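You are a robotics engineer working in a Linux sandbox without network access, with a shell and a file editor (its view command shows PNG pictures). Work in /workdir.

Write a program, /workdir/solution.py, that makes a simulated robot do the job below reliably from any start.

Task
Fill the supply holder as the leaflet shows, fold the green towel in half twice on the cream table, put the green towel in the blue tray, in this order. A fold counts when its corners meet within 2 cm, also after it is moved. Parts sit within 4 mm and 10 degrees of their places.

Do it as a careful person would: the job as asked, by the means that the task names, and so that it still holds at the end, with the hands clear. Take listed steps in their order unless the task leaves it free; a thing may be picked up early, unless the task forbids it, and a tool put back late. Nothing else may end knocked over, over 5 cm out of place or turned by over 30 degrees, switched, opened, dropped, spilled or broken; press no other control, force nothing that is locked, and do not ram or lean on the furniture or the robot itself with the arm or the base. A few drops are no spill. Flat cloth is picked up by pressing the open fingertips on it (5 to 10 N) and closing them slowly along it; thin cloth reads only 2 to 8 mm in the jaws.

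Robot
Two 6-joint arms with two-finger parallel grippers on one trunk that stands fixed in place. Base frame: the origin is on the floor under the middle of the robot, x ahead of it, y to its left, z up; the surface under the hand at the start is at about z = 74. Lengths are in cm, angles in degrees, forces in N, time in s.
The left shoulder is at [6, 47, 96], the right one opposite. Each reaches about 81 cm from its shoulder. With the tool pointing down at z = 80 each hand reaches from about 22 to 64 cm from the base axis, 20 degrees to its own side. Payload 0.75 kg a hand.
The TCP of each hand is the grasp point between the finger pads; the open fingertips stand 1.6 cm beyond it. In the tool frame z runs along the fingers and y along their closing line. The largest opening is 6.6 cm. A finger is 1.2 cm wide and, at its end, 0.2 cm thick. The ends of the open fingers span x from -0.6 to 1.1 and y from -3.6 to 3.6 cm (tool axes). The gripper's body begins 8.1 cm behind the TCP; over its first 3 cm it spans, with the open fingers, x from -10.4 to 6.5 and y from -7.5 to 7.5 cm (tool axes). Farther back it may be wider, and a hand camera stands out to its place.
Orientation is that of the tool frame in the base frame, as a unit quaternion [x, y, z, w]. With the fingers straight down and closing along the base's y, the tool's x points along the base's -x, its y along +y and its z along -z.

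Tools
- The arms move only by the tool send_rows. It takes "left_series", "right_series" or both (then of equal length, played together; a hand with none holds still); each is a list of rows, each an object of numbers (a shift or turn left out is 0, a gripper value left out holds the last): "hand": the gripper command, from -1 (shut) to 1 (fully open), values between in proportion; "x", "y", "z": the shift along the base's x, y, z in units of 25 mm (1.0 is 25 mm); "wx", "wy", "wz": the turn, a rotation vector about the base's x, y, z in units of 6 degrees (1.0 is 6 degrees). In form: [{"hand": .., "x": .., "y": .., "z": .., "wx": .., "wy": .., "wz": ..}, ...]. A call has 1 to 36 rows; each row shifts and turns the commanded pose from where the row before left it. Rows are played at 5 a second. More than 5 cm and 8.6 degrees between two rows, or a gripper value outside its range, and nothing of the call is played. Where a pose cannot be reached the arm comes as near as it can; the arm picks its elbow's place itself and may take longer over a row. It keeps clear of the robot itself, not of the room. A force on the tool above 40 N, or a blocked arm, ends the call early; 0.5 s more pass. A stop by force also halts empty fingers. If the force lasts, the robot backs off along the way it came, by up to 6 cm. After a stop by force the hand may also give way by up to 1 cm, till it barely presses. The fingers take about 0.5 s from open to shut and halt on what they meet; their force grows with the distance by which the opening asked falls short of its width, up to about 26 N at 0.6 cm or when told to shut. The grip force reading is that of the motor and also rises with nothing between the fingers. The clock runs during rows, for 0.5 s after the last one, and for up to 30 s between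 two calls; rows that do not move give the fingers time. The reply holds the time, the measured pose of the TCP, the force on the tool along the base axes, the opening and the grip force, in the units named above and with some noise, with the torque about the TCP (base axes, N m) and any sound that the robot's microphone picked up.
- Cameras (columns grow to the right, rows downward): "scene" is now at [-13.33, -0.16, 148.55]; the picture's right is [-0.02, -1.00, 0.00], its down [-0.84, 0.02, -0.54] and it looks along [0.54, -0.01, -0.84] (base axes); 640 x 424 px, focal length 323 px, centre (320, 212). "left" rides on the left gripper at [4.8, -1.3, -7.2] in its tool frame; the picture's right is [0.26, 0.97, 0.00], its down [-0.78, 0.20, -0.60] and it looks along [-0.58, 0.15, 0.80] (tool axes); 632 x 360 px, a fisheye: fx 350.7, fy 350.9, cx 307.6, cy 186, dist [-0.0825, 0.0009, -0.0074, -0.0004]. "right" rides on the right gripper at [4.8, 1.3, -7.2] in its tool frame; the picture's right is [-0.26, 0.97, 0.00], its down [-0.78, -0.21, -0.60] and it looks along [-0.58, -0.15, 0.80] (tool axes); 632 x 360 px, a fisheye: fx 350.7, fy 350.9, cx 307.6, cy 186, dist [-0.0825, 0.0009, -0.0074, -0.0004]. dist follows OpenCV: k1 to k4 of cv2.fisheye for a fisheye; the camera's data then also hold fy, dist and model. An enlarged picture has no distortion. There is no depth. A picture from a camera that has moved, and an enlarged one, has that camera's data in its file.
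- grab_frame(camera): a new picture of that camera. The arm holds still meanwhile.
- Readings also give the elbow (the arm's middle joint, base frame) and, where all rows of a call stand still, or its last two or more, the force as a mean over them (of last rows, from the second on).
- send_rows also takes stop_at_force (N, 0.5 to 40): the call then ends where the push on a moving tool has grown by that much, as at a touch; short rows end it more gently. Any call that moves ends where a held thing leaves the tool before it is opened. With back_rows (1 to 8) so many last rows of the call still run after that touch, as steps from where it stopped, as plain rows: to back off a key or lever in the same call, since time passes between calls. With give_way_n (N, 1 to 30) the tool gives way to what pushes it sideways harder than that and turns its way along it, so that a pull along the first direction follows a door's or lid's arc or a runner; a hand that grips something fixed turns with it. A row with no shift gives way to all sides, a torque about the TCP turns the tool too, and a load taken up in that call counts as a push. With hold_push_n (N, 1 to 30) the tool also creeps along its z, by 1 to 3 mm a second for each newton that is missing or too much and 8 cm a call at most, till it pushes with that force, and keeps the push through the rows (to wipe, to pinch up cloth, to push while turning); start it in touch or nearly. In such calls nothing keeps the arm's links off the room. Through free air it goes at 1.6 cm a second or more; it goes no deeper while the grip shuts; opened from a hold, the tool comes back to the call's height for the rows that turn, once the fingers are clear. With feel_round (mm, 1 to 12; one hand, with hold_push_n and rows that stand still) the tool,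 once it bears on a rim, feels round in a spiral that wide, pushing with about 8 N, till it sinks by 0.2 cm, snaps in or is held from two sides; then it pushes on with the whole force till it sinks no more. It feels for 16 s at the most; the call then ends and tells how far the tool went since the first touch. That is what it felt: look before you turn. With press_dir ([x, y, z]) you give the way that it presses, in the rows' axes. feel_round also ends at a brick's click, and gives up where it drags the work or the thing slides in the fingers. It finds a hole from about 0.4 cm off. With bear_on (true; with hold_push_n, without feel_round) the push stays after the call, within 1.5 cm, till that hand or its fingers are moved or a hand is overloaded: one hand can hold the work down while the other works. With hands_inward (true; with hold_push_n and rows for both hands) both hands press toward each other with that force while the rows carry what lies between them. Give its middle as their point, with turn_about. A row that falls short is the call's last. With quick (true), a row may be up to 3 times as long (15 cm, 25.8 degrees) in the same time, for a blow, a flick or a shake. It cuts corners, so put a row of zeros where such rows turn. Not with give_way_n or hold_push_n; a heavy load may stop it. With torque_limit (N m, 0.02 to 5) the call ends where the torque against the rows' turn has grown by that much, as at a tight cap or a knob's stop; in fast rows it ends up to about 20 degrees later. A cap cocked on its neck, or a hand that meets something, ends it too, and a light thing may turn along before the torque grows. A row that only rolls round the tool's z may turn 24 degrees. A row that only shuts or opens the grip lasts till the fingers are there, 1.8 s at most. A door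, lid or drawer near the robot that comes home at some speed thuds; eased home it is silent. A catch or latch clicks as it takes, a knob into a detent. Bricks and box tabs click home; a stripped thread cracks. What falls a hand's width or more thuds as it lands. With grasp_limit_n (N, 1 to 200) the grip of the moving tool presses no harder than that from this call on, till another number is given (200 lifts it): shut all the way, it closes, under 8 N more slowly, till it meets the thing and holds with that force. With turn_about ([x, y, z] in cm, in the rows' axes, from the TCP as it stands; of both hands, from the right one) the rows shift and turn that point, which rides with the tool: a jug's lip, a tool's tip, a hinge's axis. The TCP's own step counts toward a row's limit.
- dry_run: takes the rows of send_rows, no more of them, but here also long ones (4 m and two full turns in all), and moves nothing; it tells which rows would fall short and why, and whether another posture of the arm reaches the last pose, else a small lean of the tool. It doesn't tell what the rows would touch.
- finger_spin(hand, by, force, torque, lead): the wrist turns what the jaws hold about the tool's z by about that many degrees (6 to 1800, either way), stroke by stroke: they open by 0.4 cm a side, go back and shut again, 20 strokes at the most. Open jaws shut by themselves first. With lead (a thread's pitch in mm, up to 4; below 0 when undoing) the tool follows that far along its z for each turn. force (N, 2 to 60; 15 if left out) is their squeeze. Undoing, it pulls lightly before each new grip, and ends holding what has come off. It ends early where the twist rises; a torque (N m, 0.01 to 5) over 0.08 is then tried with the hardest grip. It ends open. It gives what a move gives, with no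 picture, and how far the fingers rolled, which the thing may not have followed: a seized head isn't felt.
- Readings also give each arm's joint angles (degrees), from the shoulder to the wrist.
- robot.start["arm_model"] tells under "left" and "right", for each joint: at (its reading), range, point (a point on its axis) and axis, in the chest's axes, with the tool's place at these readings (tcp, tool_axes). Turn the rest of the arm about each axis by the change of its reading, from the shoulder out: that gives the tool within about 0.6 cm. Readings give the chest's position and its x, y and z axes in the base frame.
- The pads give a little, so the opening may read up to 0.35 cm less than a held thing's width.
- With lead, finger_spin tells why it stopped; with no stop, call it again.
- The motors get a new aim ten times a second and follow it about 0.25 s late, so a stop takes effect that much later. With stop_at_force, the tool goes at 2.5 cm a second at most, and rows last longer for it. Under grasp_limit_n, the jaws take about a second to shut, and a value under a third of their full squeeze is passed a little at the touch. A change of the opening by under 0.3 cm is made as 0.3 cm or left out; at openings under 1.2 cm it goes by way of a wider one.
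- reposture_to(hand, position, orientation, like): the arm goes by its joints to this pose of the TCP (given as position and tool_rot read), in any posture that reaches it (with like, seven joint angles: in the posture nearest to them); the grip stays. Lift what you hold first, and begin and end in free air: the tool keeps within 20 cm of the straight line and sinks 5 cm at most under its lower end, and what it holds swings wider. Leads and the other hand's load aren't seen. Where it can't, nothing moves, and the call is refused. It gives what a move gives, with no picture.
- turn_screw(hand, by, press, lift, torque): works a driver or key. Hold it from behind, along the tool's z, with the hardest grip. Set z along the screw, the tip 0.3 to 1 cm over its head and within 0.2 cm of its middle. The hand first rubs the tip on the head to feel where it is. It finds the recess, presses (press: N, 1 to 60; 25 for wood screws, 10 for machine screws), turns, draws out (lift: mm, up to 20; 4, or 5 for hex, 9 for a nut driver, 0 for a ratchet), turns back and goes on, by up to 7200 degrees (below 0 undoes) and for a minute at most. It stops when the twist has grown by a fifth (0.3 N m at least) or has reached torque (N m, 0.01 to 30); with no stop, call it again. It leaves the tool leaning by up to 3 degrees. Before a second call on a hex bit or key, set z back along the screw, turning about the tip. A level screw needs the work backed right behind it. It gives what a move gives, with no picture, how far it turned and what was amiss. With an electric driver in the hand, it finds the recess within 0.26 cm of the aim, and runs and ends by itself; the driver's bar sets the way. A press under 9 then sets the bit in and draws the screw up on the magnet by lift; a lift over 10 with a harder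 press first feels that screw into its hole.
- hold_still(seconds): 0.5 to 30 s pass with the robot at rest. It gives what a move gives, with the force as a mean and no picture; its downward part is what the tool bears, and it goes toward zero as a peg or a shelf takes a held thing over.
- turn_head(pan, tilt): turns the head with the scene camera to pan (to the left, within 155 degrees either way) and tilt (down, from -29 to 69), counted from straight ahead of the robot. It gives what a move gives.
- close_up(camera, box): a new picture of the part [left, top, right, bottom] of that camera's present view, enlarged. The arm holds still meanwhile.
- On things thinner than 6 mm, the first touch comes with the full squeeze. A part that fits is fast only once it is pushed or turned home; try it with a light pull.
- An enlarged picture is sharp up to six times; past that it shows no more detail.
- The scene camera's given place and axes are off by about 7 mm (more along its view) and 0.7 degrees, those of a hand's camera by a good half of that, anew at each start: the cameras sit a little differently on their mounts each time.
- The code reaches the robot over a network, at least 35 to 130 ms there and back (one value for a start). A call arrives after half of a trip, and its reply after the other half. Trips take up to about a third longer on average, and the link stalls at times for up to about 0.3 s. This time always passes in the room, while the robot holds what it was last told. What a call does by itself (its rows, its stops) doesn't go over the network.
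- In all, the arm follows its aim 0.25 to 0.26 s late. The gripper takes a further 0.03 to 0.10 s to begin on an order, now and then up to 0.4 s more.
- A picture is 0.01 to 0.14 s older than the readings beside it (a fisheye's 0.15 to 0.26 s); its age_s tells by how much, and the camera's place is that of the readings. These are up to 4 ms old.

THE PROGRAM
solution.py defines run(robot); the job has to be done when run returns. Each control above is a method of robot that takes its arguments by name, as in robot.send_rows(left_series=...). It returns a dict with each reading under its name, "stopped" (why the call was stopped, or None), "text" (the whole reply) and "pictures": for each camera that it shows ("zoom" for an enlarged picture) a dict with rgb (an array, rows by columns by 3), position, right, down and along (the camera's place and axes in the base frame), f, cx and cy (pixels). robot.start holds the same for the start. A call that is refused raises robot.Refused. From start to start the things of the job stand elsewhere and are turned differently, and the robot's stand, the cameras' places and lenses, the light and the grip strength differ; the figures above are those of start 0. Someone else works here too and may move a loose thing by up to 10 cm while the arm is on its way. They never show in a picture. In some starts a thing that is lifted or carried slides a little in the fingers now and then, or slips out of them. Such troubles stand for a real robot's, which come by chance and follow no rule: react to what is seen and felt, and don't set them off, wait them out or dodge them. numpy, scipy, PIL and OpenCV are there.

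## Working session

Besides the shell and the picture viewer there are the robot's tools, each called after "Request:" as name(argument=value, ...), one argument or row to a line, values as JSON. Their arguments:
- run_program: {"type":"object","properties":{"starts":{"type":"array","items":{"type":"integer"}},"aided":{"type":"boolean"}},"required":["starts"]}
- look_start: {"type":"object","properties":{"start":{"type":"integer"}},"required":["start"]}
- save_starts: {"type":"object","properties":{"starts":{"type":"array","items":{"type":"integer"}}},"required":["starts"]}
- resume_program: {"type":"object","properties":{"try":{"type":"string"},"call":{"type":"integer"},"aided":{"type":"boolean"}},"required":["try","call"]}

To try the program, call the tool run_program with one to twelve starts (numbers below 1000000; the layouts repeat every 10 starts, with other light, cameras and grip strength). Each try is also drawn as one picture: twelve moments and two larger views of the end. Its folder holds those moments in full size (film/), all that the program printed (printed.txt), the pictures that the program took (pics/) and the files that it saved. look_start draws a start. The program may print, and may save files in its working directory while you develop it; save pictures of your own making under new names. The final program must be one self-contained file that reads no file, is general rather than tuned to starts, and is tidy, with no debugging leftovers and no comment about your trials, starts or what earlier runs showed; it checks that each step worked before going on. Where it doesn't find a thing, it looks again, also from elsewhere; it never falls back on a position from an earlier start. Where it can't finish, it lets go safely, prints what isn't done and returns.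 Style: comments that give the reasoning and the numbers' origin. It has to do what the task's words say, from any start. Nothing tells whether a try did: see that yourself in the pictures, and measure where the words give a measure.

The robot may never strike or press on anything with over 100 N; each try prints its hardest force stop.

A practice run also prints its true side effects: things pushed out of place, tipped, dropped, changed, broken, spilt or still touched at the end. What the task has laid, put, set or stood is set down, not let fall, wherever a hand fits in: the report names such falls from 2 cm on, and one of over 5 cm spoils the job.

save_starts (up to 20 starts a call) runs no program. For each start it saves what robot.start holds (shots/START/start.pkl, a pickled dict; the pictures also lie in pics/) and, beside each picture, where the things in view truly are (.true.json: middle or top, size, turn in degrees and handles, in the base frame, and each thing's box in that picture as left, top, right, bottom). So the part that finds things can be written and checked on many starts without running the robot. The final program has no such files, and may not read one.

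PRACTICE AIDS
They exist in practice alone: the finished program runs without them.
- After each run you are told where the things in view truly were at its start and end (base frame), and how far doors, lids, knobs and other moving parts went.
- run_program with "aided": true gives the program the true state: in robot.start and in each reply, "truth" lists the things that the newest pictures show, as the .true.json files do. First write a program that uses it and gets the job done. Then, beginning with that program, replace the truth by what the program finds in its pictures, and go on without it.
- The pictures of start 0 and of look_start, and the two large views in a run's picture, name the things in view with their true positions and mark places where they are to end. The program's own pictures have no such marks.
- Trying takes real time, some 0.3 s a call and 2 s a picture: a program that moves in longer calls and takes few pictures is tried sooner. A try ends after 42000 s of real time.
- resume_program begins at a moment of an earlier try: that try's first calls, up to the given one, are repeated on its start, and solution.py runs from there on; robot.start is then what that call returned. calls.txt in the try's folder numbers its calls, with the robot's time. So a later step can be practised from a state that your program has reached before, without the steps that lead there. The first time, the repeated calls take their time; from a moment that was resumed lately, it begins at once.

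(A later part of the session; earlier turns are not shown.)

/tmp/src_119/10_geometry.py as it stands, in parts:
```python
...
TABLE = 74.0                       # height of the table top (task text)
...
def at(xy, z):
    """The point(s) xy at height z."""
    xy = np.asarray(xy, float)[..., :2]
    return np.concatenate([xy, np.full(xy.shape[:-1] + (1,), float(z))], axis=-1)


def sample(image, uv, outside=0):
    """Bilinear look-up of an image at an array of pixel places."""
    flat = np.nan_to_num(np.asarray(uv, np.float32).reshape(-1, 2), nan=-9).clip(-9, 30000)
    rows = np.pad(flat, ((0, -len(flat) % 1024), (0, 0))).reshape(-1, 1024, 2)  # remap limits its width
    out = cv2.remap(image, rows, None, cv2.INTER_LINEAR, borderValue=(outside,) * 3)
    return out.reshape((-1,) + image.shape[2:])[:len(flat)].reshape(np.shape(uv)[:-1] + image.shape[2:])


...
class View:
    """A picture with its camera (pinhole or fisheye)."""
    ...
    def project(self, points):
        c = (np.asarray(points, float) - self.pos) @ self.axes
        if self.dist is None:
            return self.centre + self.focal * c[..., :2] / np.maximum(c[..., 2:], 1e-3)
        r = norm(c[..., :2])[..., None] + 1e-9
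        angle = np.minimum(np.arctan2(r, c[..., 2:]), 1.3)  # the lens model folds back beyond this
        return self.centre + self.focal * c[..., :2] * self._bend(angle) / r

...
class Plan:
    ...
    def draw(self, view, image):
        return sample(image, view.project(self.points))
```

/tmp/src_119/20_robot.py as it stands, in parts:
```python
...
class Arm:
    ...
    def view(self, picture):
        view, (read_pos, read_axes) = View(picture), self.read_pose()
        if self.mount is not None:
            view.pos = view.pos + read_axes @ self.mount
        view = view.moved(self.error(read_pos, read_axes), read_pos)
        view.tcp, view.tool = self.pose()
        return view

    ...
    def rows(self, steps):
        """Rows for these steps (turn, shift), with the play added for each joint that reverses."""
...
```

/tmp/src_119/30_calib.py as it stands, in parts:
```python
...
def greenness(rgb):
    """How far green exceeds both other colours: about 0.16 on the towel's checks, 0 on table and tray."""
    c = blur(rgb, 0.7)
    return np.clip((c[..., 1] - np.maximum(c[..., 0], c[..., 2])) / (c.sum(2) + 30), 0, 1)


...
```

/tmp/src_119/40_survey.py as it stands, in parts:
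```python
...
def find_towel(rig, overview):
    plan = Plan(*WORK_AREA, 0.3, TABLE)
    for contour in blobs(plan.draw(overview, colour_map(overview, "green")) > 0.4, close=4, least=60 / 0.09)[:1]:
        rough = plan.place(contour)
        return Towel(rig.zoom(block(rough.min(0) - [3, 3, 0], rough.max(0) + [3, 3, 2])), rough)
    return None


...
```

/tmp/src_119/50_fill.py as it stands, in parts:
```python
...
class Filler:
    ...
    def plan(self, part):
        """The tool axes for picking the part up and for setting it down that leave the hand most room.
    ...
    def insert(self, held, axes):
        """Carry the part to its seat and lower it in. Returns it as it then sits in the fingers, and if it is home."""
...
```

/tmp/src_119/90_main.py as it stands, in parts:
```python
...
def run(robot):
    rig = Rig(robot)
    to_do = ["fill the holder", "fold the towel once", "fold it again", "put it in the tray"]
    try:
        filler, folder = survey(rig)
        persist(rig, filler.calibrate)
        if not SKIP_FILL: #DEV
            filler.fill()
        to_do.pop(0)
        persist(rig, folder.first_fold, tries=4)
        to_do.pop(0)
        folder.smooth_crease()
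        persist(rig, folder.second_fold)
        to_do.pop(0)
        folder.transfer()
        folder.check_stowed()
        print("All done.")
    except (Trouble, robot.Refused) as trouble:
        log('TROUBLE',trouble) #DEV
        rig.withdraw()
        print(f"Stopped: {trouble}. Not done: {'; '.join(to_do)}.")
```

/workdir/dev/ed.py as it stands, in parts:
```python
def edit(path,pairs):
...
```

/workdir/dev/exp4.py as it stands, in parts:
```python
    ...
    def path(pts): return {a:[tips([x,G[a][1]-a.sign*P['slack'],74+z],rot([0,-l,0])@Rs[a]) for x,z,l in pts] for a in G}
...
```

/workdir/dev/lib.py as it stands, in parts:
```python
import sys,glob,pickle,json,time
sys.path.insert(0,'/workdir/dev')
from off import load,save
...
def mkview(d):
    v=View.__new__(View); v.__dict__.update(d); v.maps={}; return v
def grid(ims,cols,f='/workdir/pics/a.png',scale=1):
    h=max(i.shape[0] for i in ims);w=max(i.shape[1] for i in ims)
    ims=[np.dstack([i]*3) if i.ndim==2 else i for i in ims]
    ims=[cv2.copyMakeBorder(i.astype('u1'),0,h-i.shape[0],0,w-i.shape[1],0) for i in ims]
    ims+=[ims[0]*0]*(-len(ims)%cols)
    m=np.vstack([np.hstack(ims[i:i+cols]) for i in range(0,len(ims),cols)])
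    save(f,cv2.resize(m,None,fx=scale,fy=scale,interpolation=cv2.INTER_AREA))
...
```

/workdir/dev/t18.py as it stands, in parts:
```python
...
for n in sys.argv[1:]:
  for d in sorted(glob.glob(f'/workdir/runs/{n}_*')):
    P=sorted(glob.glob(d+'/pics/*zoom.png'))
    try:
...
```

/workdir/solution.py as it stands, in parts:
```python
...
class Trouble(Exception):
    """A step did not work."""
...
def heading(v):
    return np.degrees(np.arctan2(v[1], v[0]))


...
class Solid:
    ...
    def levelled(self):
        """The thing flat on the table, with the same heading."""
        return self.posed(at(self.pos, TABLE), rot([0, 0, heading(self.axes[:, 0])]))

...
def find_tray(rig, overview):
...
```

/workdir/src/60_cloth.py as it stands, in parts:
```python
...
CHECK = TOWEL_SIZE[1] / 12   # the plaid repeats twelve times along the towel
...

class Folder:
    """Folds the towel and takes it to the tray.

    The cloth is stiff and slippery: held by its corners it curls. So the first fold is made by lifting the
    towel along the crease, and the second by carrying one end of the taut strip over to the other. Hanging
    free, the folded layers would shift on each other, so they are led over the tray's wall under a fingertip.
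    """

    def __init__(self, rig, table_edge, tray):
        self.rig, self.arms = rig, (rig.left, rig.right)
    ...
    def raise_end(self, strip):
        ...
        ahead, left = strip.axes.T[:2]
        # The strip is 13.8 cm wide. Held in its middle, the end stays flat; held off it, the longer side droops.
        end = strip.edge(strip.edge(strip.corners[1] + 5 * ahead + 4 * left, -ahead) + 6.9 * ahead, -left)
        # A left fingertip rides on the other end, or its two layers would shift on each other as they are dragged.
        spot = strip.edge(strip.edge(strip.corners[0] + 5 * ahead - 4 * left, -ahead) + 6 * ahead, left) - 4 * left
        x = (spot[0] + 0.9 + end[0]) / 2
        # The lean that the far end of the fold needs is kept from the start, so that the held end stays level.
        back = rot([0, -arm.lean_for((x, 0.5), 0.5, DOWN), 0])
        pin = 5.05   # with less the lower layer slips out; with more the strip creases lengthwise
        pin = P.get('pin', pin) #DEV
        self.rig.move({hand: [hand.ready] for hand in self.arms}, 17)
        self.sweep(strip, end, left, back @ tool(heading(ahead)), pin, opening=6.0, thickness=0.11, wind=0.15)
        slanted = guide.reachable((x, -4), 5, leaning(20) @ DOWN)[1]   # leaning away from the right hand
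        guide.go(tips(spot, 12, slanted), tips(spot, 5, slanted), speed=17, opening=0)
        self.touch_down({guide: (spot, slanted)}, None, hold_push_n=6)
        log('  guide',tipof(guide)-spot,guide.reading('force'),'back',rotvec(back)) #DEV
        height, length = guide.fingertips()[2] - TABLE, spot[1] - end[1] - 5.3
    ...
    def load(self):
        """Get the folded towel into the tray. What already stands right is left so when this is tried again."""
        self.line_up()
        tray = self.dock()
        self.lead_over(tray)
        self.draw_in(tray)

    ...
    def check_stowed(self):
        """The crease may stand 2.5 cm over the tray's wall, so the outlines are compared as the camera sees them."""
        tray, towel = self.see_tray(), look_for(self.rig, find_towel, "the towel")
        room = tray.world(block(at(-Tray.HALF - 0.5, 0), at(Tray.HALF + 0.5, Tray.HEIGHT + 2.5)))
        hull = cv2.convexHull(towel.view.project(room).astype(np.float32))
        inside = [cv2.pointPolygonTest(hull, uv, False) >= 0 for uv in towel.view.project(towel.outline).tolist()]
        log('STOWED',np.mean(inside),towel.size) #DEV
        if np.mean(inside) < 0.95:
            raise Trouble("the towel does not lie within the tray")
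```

View /tmp/m.png

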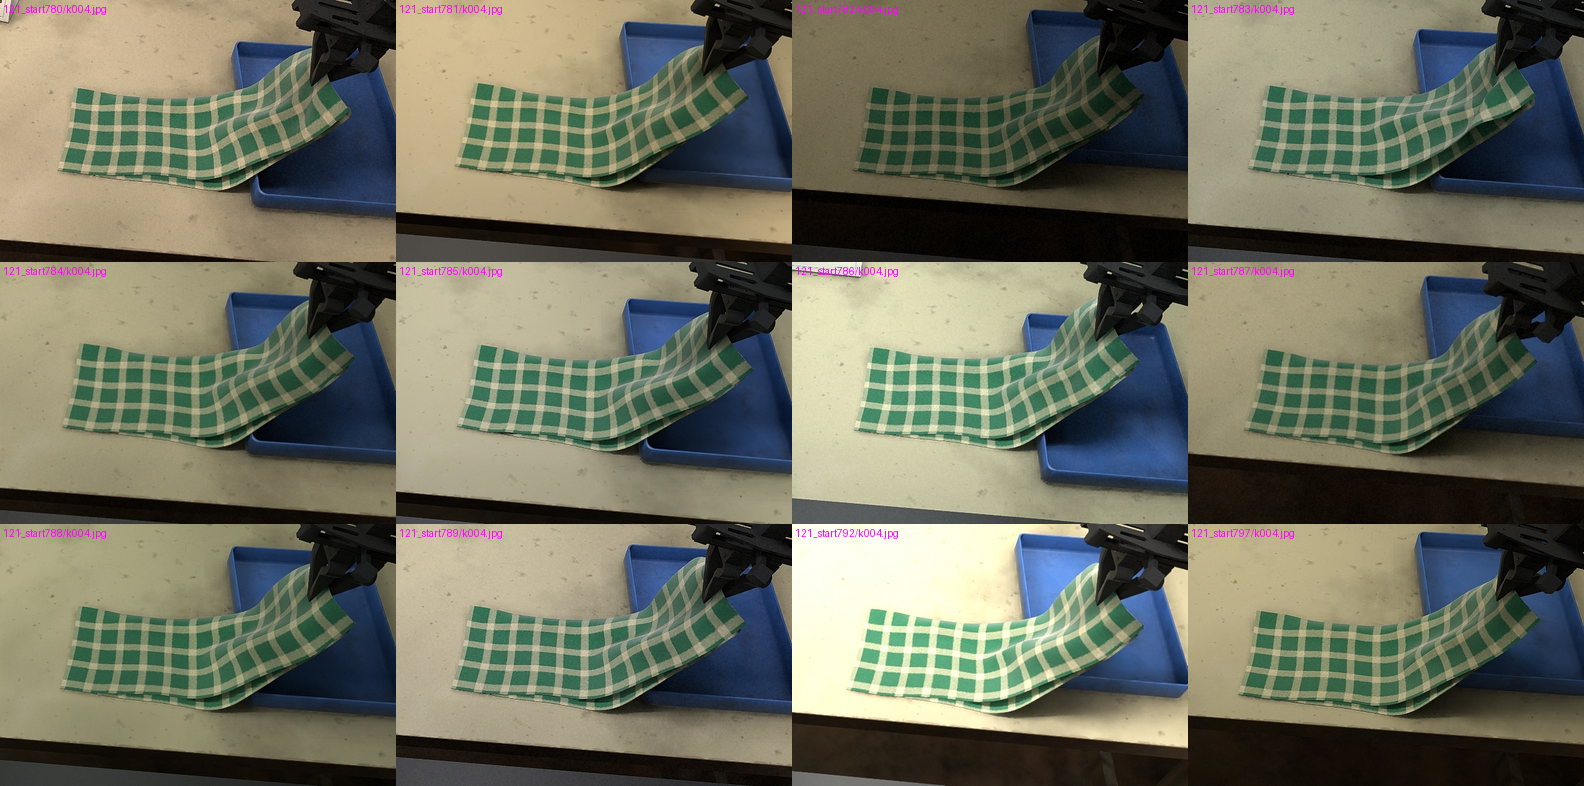

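```bash
cd /workdir; python3 - <<'EOF'
import sys; sys.path.insert(0,'dev')
from ed import edit
edit('src/60_cloth.py',[("        pin = 5.05   # with less","        pin = 4.8   # with less")])
EOF
cat > dev/t21.py <<'EOF'
# shape of the stowed pack in the last picture
import sys,re; sys.path.insert(0,'/workdir/dev')
from lib import *
from PIL import Image
def log(*a): pass
def ld(p):
    j=json.load(open(p[:-4]+'.json')); j=j.get('camera',j); j['rgb']=np.array(Image.open(p).convert('RGB')); return j
class R:
    def __init__(s,pics): s.p=list(pics)
    def zoom(s,*a,**k): return View(s.p.pop(0))
ims=[];rows=[]
for n in sys.argv[1:]:
  for d in sorted(glob.glob(f'/workdir/runs/{n}_*')):
    P=sorted(glob.glob(d+'/pics/*zoom.png'))
    try: t=find_towel(R([ld(P[-1])]),View(ld(P[-2])))
    except Exception as x: print(d,x); continue
    if t is None: continue
    o=t.outline[:,:2].astype(np.float32); (_,_),(a,b),ang=cv2.minAreaRect(o); A=cv2.contourArea(o)
    # plaid regularity
    v=t.view; xs=np.arange(-8,8,0.1); ys=np.arange(-5,5,0.1); X,Y=np.meshgrid(xs,ys)
    G=at(t.middle,TABLE)+at(np.dstack([X,Y]),0)@t.axes.T
    g=sample(greenness(v.rgb),v.project(G.reshape(-1,3))).reshape(X.shape); g=g-g.mean()
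    F=np.abs(np.fft.fft2(g,(1024,1024)))/g.size/g.std(); f=np.fft.fftfreq(1024,0.1); FX,FY=np.meshgrid(f,f)
    px=F[(np.abs(FX-0.3)<0.08)&(np.abs(FY)<0.08)].max(); py=F[(np.abs(FY-0.33)<0.1)&(np.abs(FX)<0.08)].max()
    rows.append((A/a/b,d.split('/')[-1],max(a,b),min(a,b),A,px,py))
    im=t.plan.draw(v,v.rgb)[90:-90,90:-90].copy(); cv2.putText(im,d[-3:],(5,15),0,.5,(255,255,0),1); ims.append((A/a/b,im))
rows.sort(); A=np.array([[r[0],*r[2:]] for r in rows])
for r in rows:
    z=np.abs((np.array([r[0],*r[2:]])-np.median(A,0))/(1.48*np.median(np.abs(A-np.median(A,0)),0)))
    if z.max()>2.6 or r[1][-3:] in '652 657 662 760 702 704 705 726'.split(): print(r[1],'fill %.3f size %.1f %.1f area %.0f plaid %.2f %.2f'%(r[0],*r[2:]),z.round(1))
print(len(rows),np.median(A,0),A.std(0))
ims.sort(key=lambda x:x[0]); grid([i for _,i in ims[:14]],7,'/tmp/m.png')
EOF
python3 dev/t21.py 110 111 112 113 114 119 121
```

```text
113_start732 fill 0.788 size 40.0 24.5 area 774 plaid 0.31 0.31 [ 9.  34.9 46.8 50.2  6.3  2.8]
112_start707 fill 0.874 size 19.9 15.7 area 274 plaid 0.38 0.32 [2.9 1.1 0.2 2.2 1.3 2. ]
111_start657 fill 0.880 size 19.9 15.3 area 269 plaid 0.36 0.36 [2.5 1.1 1.7 2.7 2.8 0.8]
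119_start760 fill 0.890 size 20.6 15.4 area 283 plaid 0.34 0.31 [1.8 0.2 1.2 1.2 4.4 2.8]
121_start782 fill 0.893 size 19.2 15.4 area 263 plaid 0.40 0.33 [1.5 2.5 1.5 3.3 1.  1.1]
112_start717 fill 0.899 size 21.3 15.7 area 301 plaid 0.36 0.36 [1.1 1.5 0.2 0.7 2.7 1.3]
112_start705 fill 0.900 size 21.5 16.0 area 309 plaid 0.37 0.35 [1.  1.7 1.8 1.5 1.5 0.4]
111_start662 fill 0.906 size 20.5 16.2 area 302 plaid 0.28 0.37 [0.6 0.  3.1 0.8 8.9 1.6]
113_start727 fill 0.908 size 21.1 16.2 area 311 plaid 0.37 0.35 [0.4 1.  3.1 1.7 1.7 0.2]
112_start704 fill 0.912 size 21.5 16.5 area 322 plaid 0.32 0.29 [0.2 1.7 4.3 2.9 5.8 3.8]
110_start642 fill 0.914 size 19.0 15.7 area 272 plaid 0.38 0.36 [0.  2.8 0.  2.4 1.  0.7]
112_start702 fill 0.915 size 21.0 16.3 area 313 plaid 0.28 0.38 [0.  0.8 3.5 1.9 9.1 2.1]
111_start652 fill 0.916 size 19.7 15.5 area 280 plaid 0.38 0.33 [0.1 1.5 0.8 1.5 1.2 1.3]
113_start726 fill 0.921 size 20.3 15.6 area 293 plaid 0.41 0.34 [0.5 0.3 0.2 0.2 1.6 0.8]
114_start747 fill 0.921 size 20.3 16.3 area 305 plaid 0.40 0.34 [0.5 0.5 3.5 1.1 0.9 0.4]
112_start706 fill 0.925 size 20.3 15.2 area 284 plaid 0.41 0.34 [0.7 0.4 2.7 1.1 1.8 0.7]
121_start780 fill 0.925 size 20.3 15.7 area 294 plaid 0.38 0.31 [0.7 0.3 0.1 0.  0.7 2.7]
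82 [  0.91  20.53  15.66 294.74   0.39   0.35] [ 0.02  2.21  1.   53.6   0.02  0.02]
```

View /tmp/m.png

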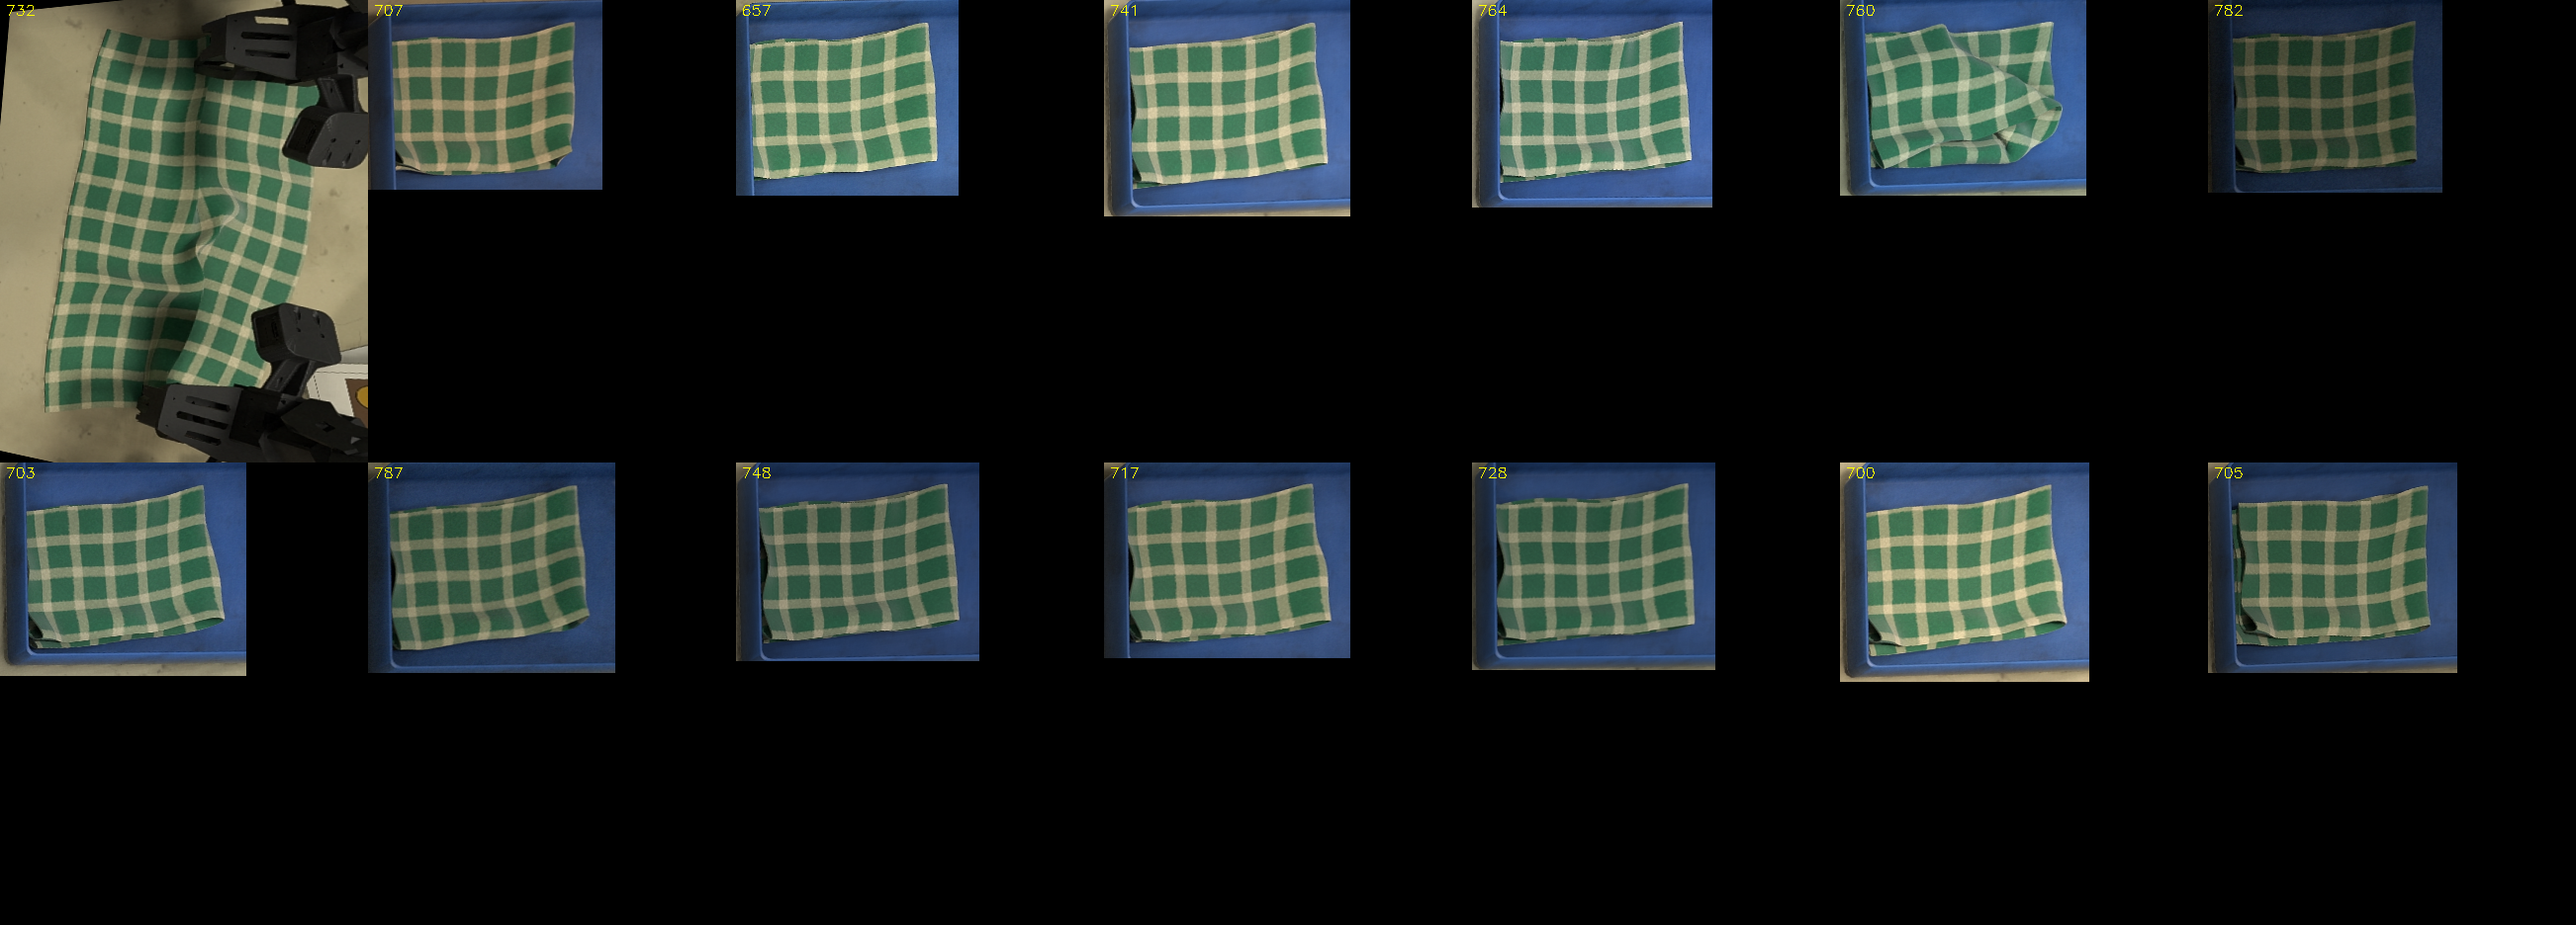

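```bash
cd /workdir; cat > dev/t22.py <<'EOF'
exec(open('/workdir/dev/t21.py').read().split('ims=[]')[0])
import os
if not os.path.exists('/tmp/packs.pkl') or sys.argv[1:]:
    D={}
    for n in sys.argv[1:]:
      for d in sorted(glob.glob(f'/workdir/runs/{n}_*')):
        P=sorted(glob.glob(d+'/pics/*zoom.png'))
        try: t=find_towel(R([ld(P[-1])]),View(ld(P[-2])))
        except Exception as x: continue
        if t is None or t.size.max()>30: continue
        t.view.maps={}; D[d.split('/')[-1]]=(t.view.__dict__,t.middle,t.axes,t.size)
    pickle.dump(D,open('/tmp/packs.pkl','wb'))
D=pickle.load(open('/tmp/packs.pkl','rb'))
for a,b in ((8,5),(8.5,6),(9,6),(9,6.5)):
    rows=[]
    for k,(v,mid,axes,size) in D.items():
        v=mkview(v); X,Y=np.meshgrid(np.arange(-a,a,0.2),np.arange(-b,b,0.2))
        g=sample(greenness(v.rgb),v.project(mid+at(np.dstack([X,Y]),0)@axes.T)).reshape(X.shape); g=(g-g.mean())/g.std()
        F=np.abs(np.fft.rfft2(g,(512,512)))/g.size
        px=F[np.r_[0:9,-8:0],22:40].max(); py=F[np.r_[22:44,-44:-22],:9].max()
        rows.append((round(px+py,3),round(px,2),round(py,2),round(F.max(),2),k[-3:]))
    rows.sort(); print(a,b,[(float(r[0]),r[-1]) for r in rows[:9]],np.median([r[0] for r in rows]))
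    rows.sort(key=lambda r:r[1]); print('   px',[(float(r[1]),r[-1]) for r in rows[:8]],np.median([r[1] for r in rows]))
EOF
python3 dev/t22.py 110 111 112 113 114 119 121; grep -n "def sample" -A8 src/10_geometry.py; grep -n "def greenness" -A8 src/*.py; grep -n "^CHECK\|^TOWEL_SIZE" src/*.py
```

```text
8 5 [(0.6119999885559082, '704'), (0.6439999938011169, '760'), (0.6480000019073486, '662'), (0.6539999842643738, '702'), (0.6909999847412109, '780'), (0.6940000057220459, '707'), (0.703000009059906, '652'), (0.7059999704360962, '797'), (0.7099999785423279, '657')] 0.735
   px [(0.2800000011920929, '662'), (0.2800000011920929, '702'), (0.3199999928474426, '704'), (0.3400000035762787, '760'), (0.3499999940395355, '657'), (0.36000001430511475, '717'), (0.3700000047683716, '652'), (0.3700000047683716, '659')] 0.39
8.5 6 [(0.5360000133514404, '760'), (0.597000002861023, '662'), (0.6039999723434448, '704'), (0.609000027179718, '702'), (0.6499999761581421, '707'), (0.6589999794960022, '780'), (0.6620000004768372, '777'), (0.6669999957084656, '764'), (0.671999990940094, '761')] 0.706
   px [(0.25, '702'), (0.25999999046325684, '662'), (0.30000001192092896, '760'), (0.30000001192092896, '704'), (0.36000001430511475, '764'), (0.36000001430511475, '657'), (0.3700000047683716, '707'), (0.3700000047683716, '777')] 0.39
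9 6 [(0.515999972820282, '760'), (0.5839999914169312, '662'), (0.5950000286102295, '704'), (0.5979999899864197, '702'), (0.6320000290870667, '764'), (0.6320000290870667, '707'), (0.6349999904632568, '780'), (0.6389999985694885, '777'), (0.6499999761581421, '761')] 0.686
   px [(0.23000000417232513, '702'), (0.23999999463558197, '662'), (0.28999999165534973, '760'), (0.30000001192092896, '704'), (0.3400000035762787, '764'), (0.3499999940395355, '707'), (0.3499999940395355, '777'), (0.3499999940395355, '649')] 0.37
9 6.5 [(0.4819999933242798, '760'), (0.5789999961853027, '662'), (0.5799999833106995, '704'), (0.5950000286102295, '702'), (0.6309999823570251, '707'), (0.6359999775886536, '761'), (0.6399999856948853, '764'), (0.6399999856948853, '780'), (0.6449999809265137, '777')] 0.681
   px [(0.23000000417232513, '662'), (0.23000000417232513, '702'), (0.2800000011920929, '760'), (0.2800000011920929, '704'), (0.33000001311302185, '764'), (0.33000001311302185, '783'), (0.33000001311302185, '649'), (0.3400000035762787, '707')] 0.36
60:def sample(image, uv, outside=0):
61-    """Bilinear look-up of an image at an array of pixel places."""
62-    flat = np.nan_to_num(np.asarray(uv, np.float32).reshape(-1, 2), nan=-9).clip(-9, 30000)
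63-    rows = np.pad(flat, ((0, -len(flat) % 1024), (0, 0))).reshape(-1, 1024, 2)  # remap limits its width
64-    out = cv2.remap(image, rows, None, cv2.INTER_LINEAR, borderValue=(outside,) * 3)
65-    return out.reshape((-1,) + image.shape[2:])[:len(flat)].reshape(np.shape(uv)[:-1] + image.shape[2:])
66-
67-
68-def blur(image, sigma):
src/30_calib.py:4:def greenness(rgb):
src/30_calib.py-5-    """How far green exceeds both other colours: about 0.16 on the towel's checks, 0 on table and tray."""
src/30_calib.py-6-    c = blur(rgb, 0.7)
src/30_calib.py-7-    return np.clip((c[..., 1] - np.maximum(c[..., 0], c[..., 2])) / (c.sum(2) + 30), 0, 1)
src/30_calib.py-8-
src/30_calib.py-9-
src/30_calib.py-10-def finger_mask(arm, view, margin=9):
src/30_calib.py-11-    """The pixels of a hand picture that the fingers or the lens's dark corners may hide."""
src/30_calib.py-12-    mask = np.zeros(view.rgb.shape[:2], np.uint8)
src/40_survey.py:7:TOWEL_SIZE = np.array([28.0, 40.0])               # flat, along x and y (measured in the scene camera's pictures)
src/60_cloth.py:8:CHECK = TOWEL_SIZE[1] / 12   # the plaid repeats twelve times along the towel
```

```bash
cd /workdir; python3 - <<'EOF'
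import sys; sys.path.insert(0,'dev')
from ed import edit
edit('src/60_cloth.py',[
("""            raise Trouble("the towel does not lie within the tray")
""","""            raise Trouble("the towel does not lie within the tray")
        # The corners hide each other, but a crease or a flap that has turned back puts the plaid out of step.
        evenness = plaid_strength(towel.view, towel.middle, tray.axes)
        log('EVEN',evenness) #DEV
        if evenness < 0.33:
            raise Trouble("the towel lies creased, so its corners may not meet")
"""),
("""class Folder:
""",'''def plaid_strength(view, middle, axes):
    """The height of the checks' wave along the folded towel, over the spread of its colour: 0.39 if it lies smooth."""
    step, count = 0.2, 512
    offsets = at(np.dstack(np.meshgrid(np.arange(-8.5, 8.5, step), np.arange(-6, 6, step))), 0)   # 1.5 cm off its edges
    green = sample(greenness(view.rgb), view.project(middle + offsets @ axes.T))
    waves = np.abs(np.fft.fft2(green - green.mean(), (count, count))) / (green.size * green.std())
    along, across = np.meshgrid(*[np.fft.fftfreq(count, step / CHECK)] * 2)   # in waves per check
    return waves[np.hypot(along - 1, across) < 0.3].max()


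class Folder:
'''),
])
edit('src/90_main.py',[('"fold it again", "put it in the tray"]','"fold it again", "put it in the tray, still folded"]')])
EOF
cat > dev/t23.py <<'EOF'
exec(open('/workdir/dev/t21.py').read().split('ims=[]')[0])
rows=[]
for n in sys.argv[1:]:
  for d in sorted(glob.glob(f'/workdir/runs/{n}_*')):
    P=sorted(glob.glob(d+'/pics/*zoom.png'))
    try:
        t=find_towel(R([ld(P[-1])]),View(ld(P[-2]))); tray=find_tray(R([ld(P[-3])]),View(ld(P[-4]))).levelled()
    except Exception as x: print(d[-3:],x); continue
    rows.append((round(float(plaid_strength(t.view,t.middle,tray.axes)),3),d[-3:],round(heading(tray.axes[:,0]))))
rows.sort(); print(rows[:12],rows[len(rows)//2],rows[-1])
EOF
python3 dev/t23.py 110 111 112 119 121; ./build.sh final; python3 dev/mock.py | tail -5; python3 dev/lint.py; diff solution.py dev/final_119.py
```

```text
[(0.254, '702', 0), (0.261, '662', -1), (0.3, '760', -2), (0.307, '704', 0), (0.36, '764', -1), (0.361, '657', -2), (0.361, '717', -1), (0.365, '649', -1), (0.368, '655', -1), (0.369, '707', -2), (0.369, '787', -1), (0.37, '783', -2)] (0.385, '785', -2) (0.407, '667', -1)
All done.
mock ok, calls 177
undefined set()
unused ['run']
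self? set()
1665,1674d1664
< def plaid_strength(view, middle, axes):
<     """The height of the checks' wave along the folded towel, over the spread of its colour: 0.39 if it lies smooth."""
<     step, count = 0.2, 512
<     offsets = at(np.dstack(np.meshgrid(np.arange(-8.5, 8.5, step), np.arange(-6, 6, step))), 0)   # 1.5 cm off its edges
<     green = sample(greenness(view.rgb), view.project(middle + offsets @ axes.T))
<     waves = np.abs(np.fft.fft2(green - green.mean(), (count, count))) / (green.size * green.std())
<     along, across = np.meshgrid(*[np.fft.fftfreq(count, step / CHECK)] * 2)   # in waves per check
<     return waves[np.hypot(along - 1, across) < 0.3].max()
< 
< 
1861c1851
<         pin = 4.8   # with less the lower layer slips out; with more the strip creases lengthwise
---
>         pin = 5.05   # with less the lower layer slips out; with more the strip creases lengthwise
2077,2078c2067,2068
<                 # The longer layers give way. The top one stops 0.7 cm short of the wall, or it would ride up on it.
<                 self.slide((Tray.WALL + 0.7 - corner) * along)
---
>                 # The longer layers give way. The top one stops 0.5 cm short of the wall, or it would ride up on it.
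>                 self.slide((Tray.WALL + 0.5 - corner) * along)
2112,2115d2101
<         # The corners hide each other, but a crease or a flap that has turned back puts the plaid out of step.
<         evenness = plaid_strength(towel.view, towel.middle, tray.axes)
<         if evenness < 0.33:
<             raise Trouble("the towel lies creased, so its corners may not meet")
2134c2120
<     to_do = ["fill the holder", "fold the towel once", "fold it again", "put it in the tray, still folded"]
---
>     to_do = ["fill the holder", "fold the towel once", "fold it again", "put it in the tray"]
```

```bash
cd /workdir; python3 - <<'EOF'
import sys; sys.path.insert(0,'dev')
from ed import edit
edit('src/60_cloth.py',[
("   # 1.5 cm off its edges","   # inside its edges"),
("""        evenness = plaid_strength(towel.view, towel.middle, tray.axes)
        log('EVEN',evenness) #DEV
        if evenness < 0.33:
""","""        log('EVEN',plaid_strength(towel.view, towel.middle, tray.axes)) #DEV
        if plaid_strength(towel.view, towel.middle, tray.axes) < 0.33:   # a sixth weaker than when smooth
"""),
])
EOF
./build.sh final; python3 dev/mock.py | tail -2; python3 dev/lint.py; awk 'length>120' solution.py; grep -c DEV solution.py; cp solution.py dev/final_122.py; cp -r src /tmp/src_122
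```

```text
All done.
mock ok, calls 177
undefined set()
unused ['run']
self? set()
0
```

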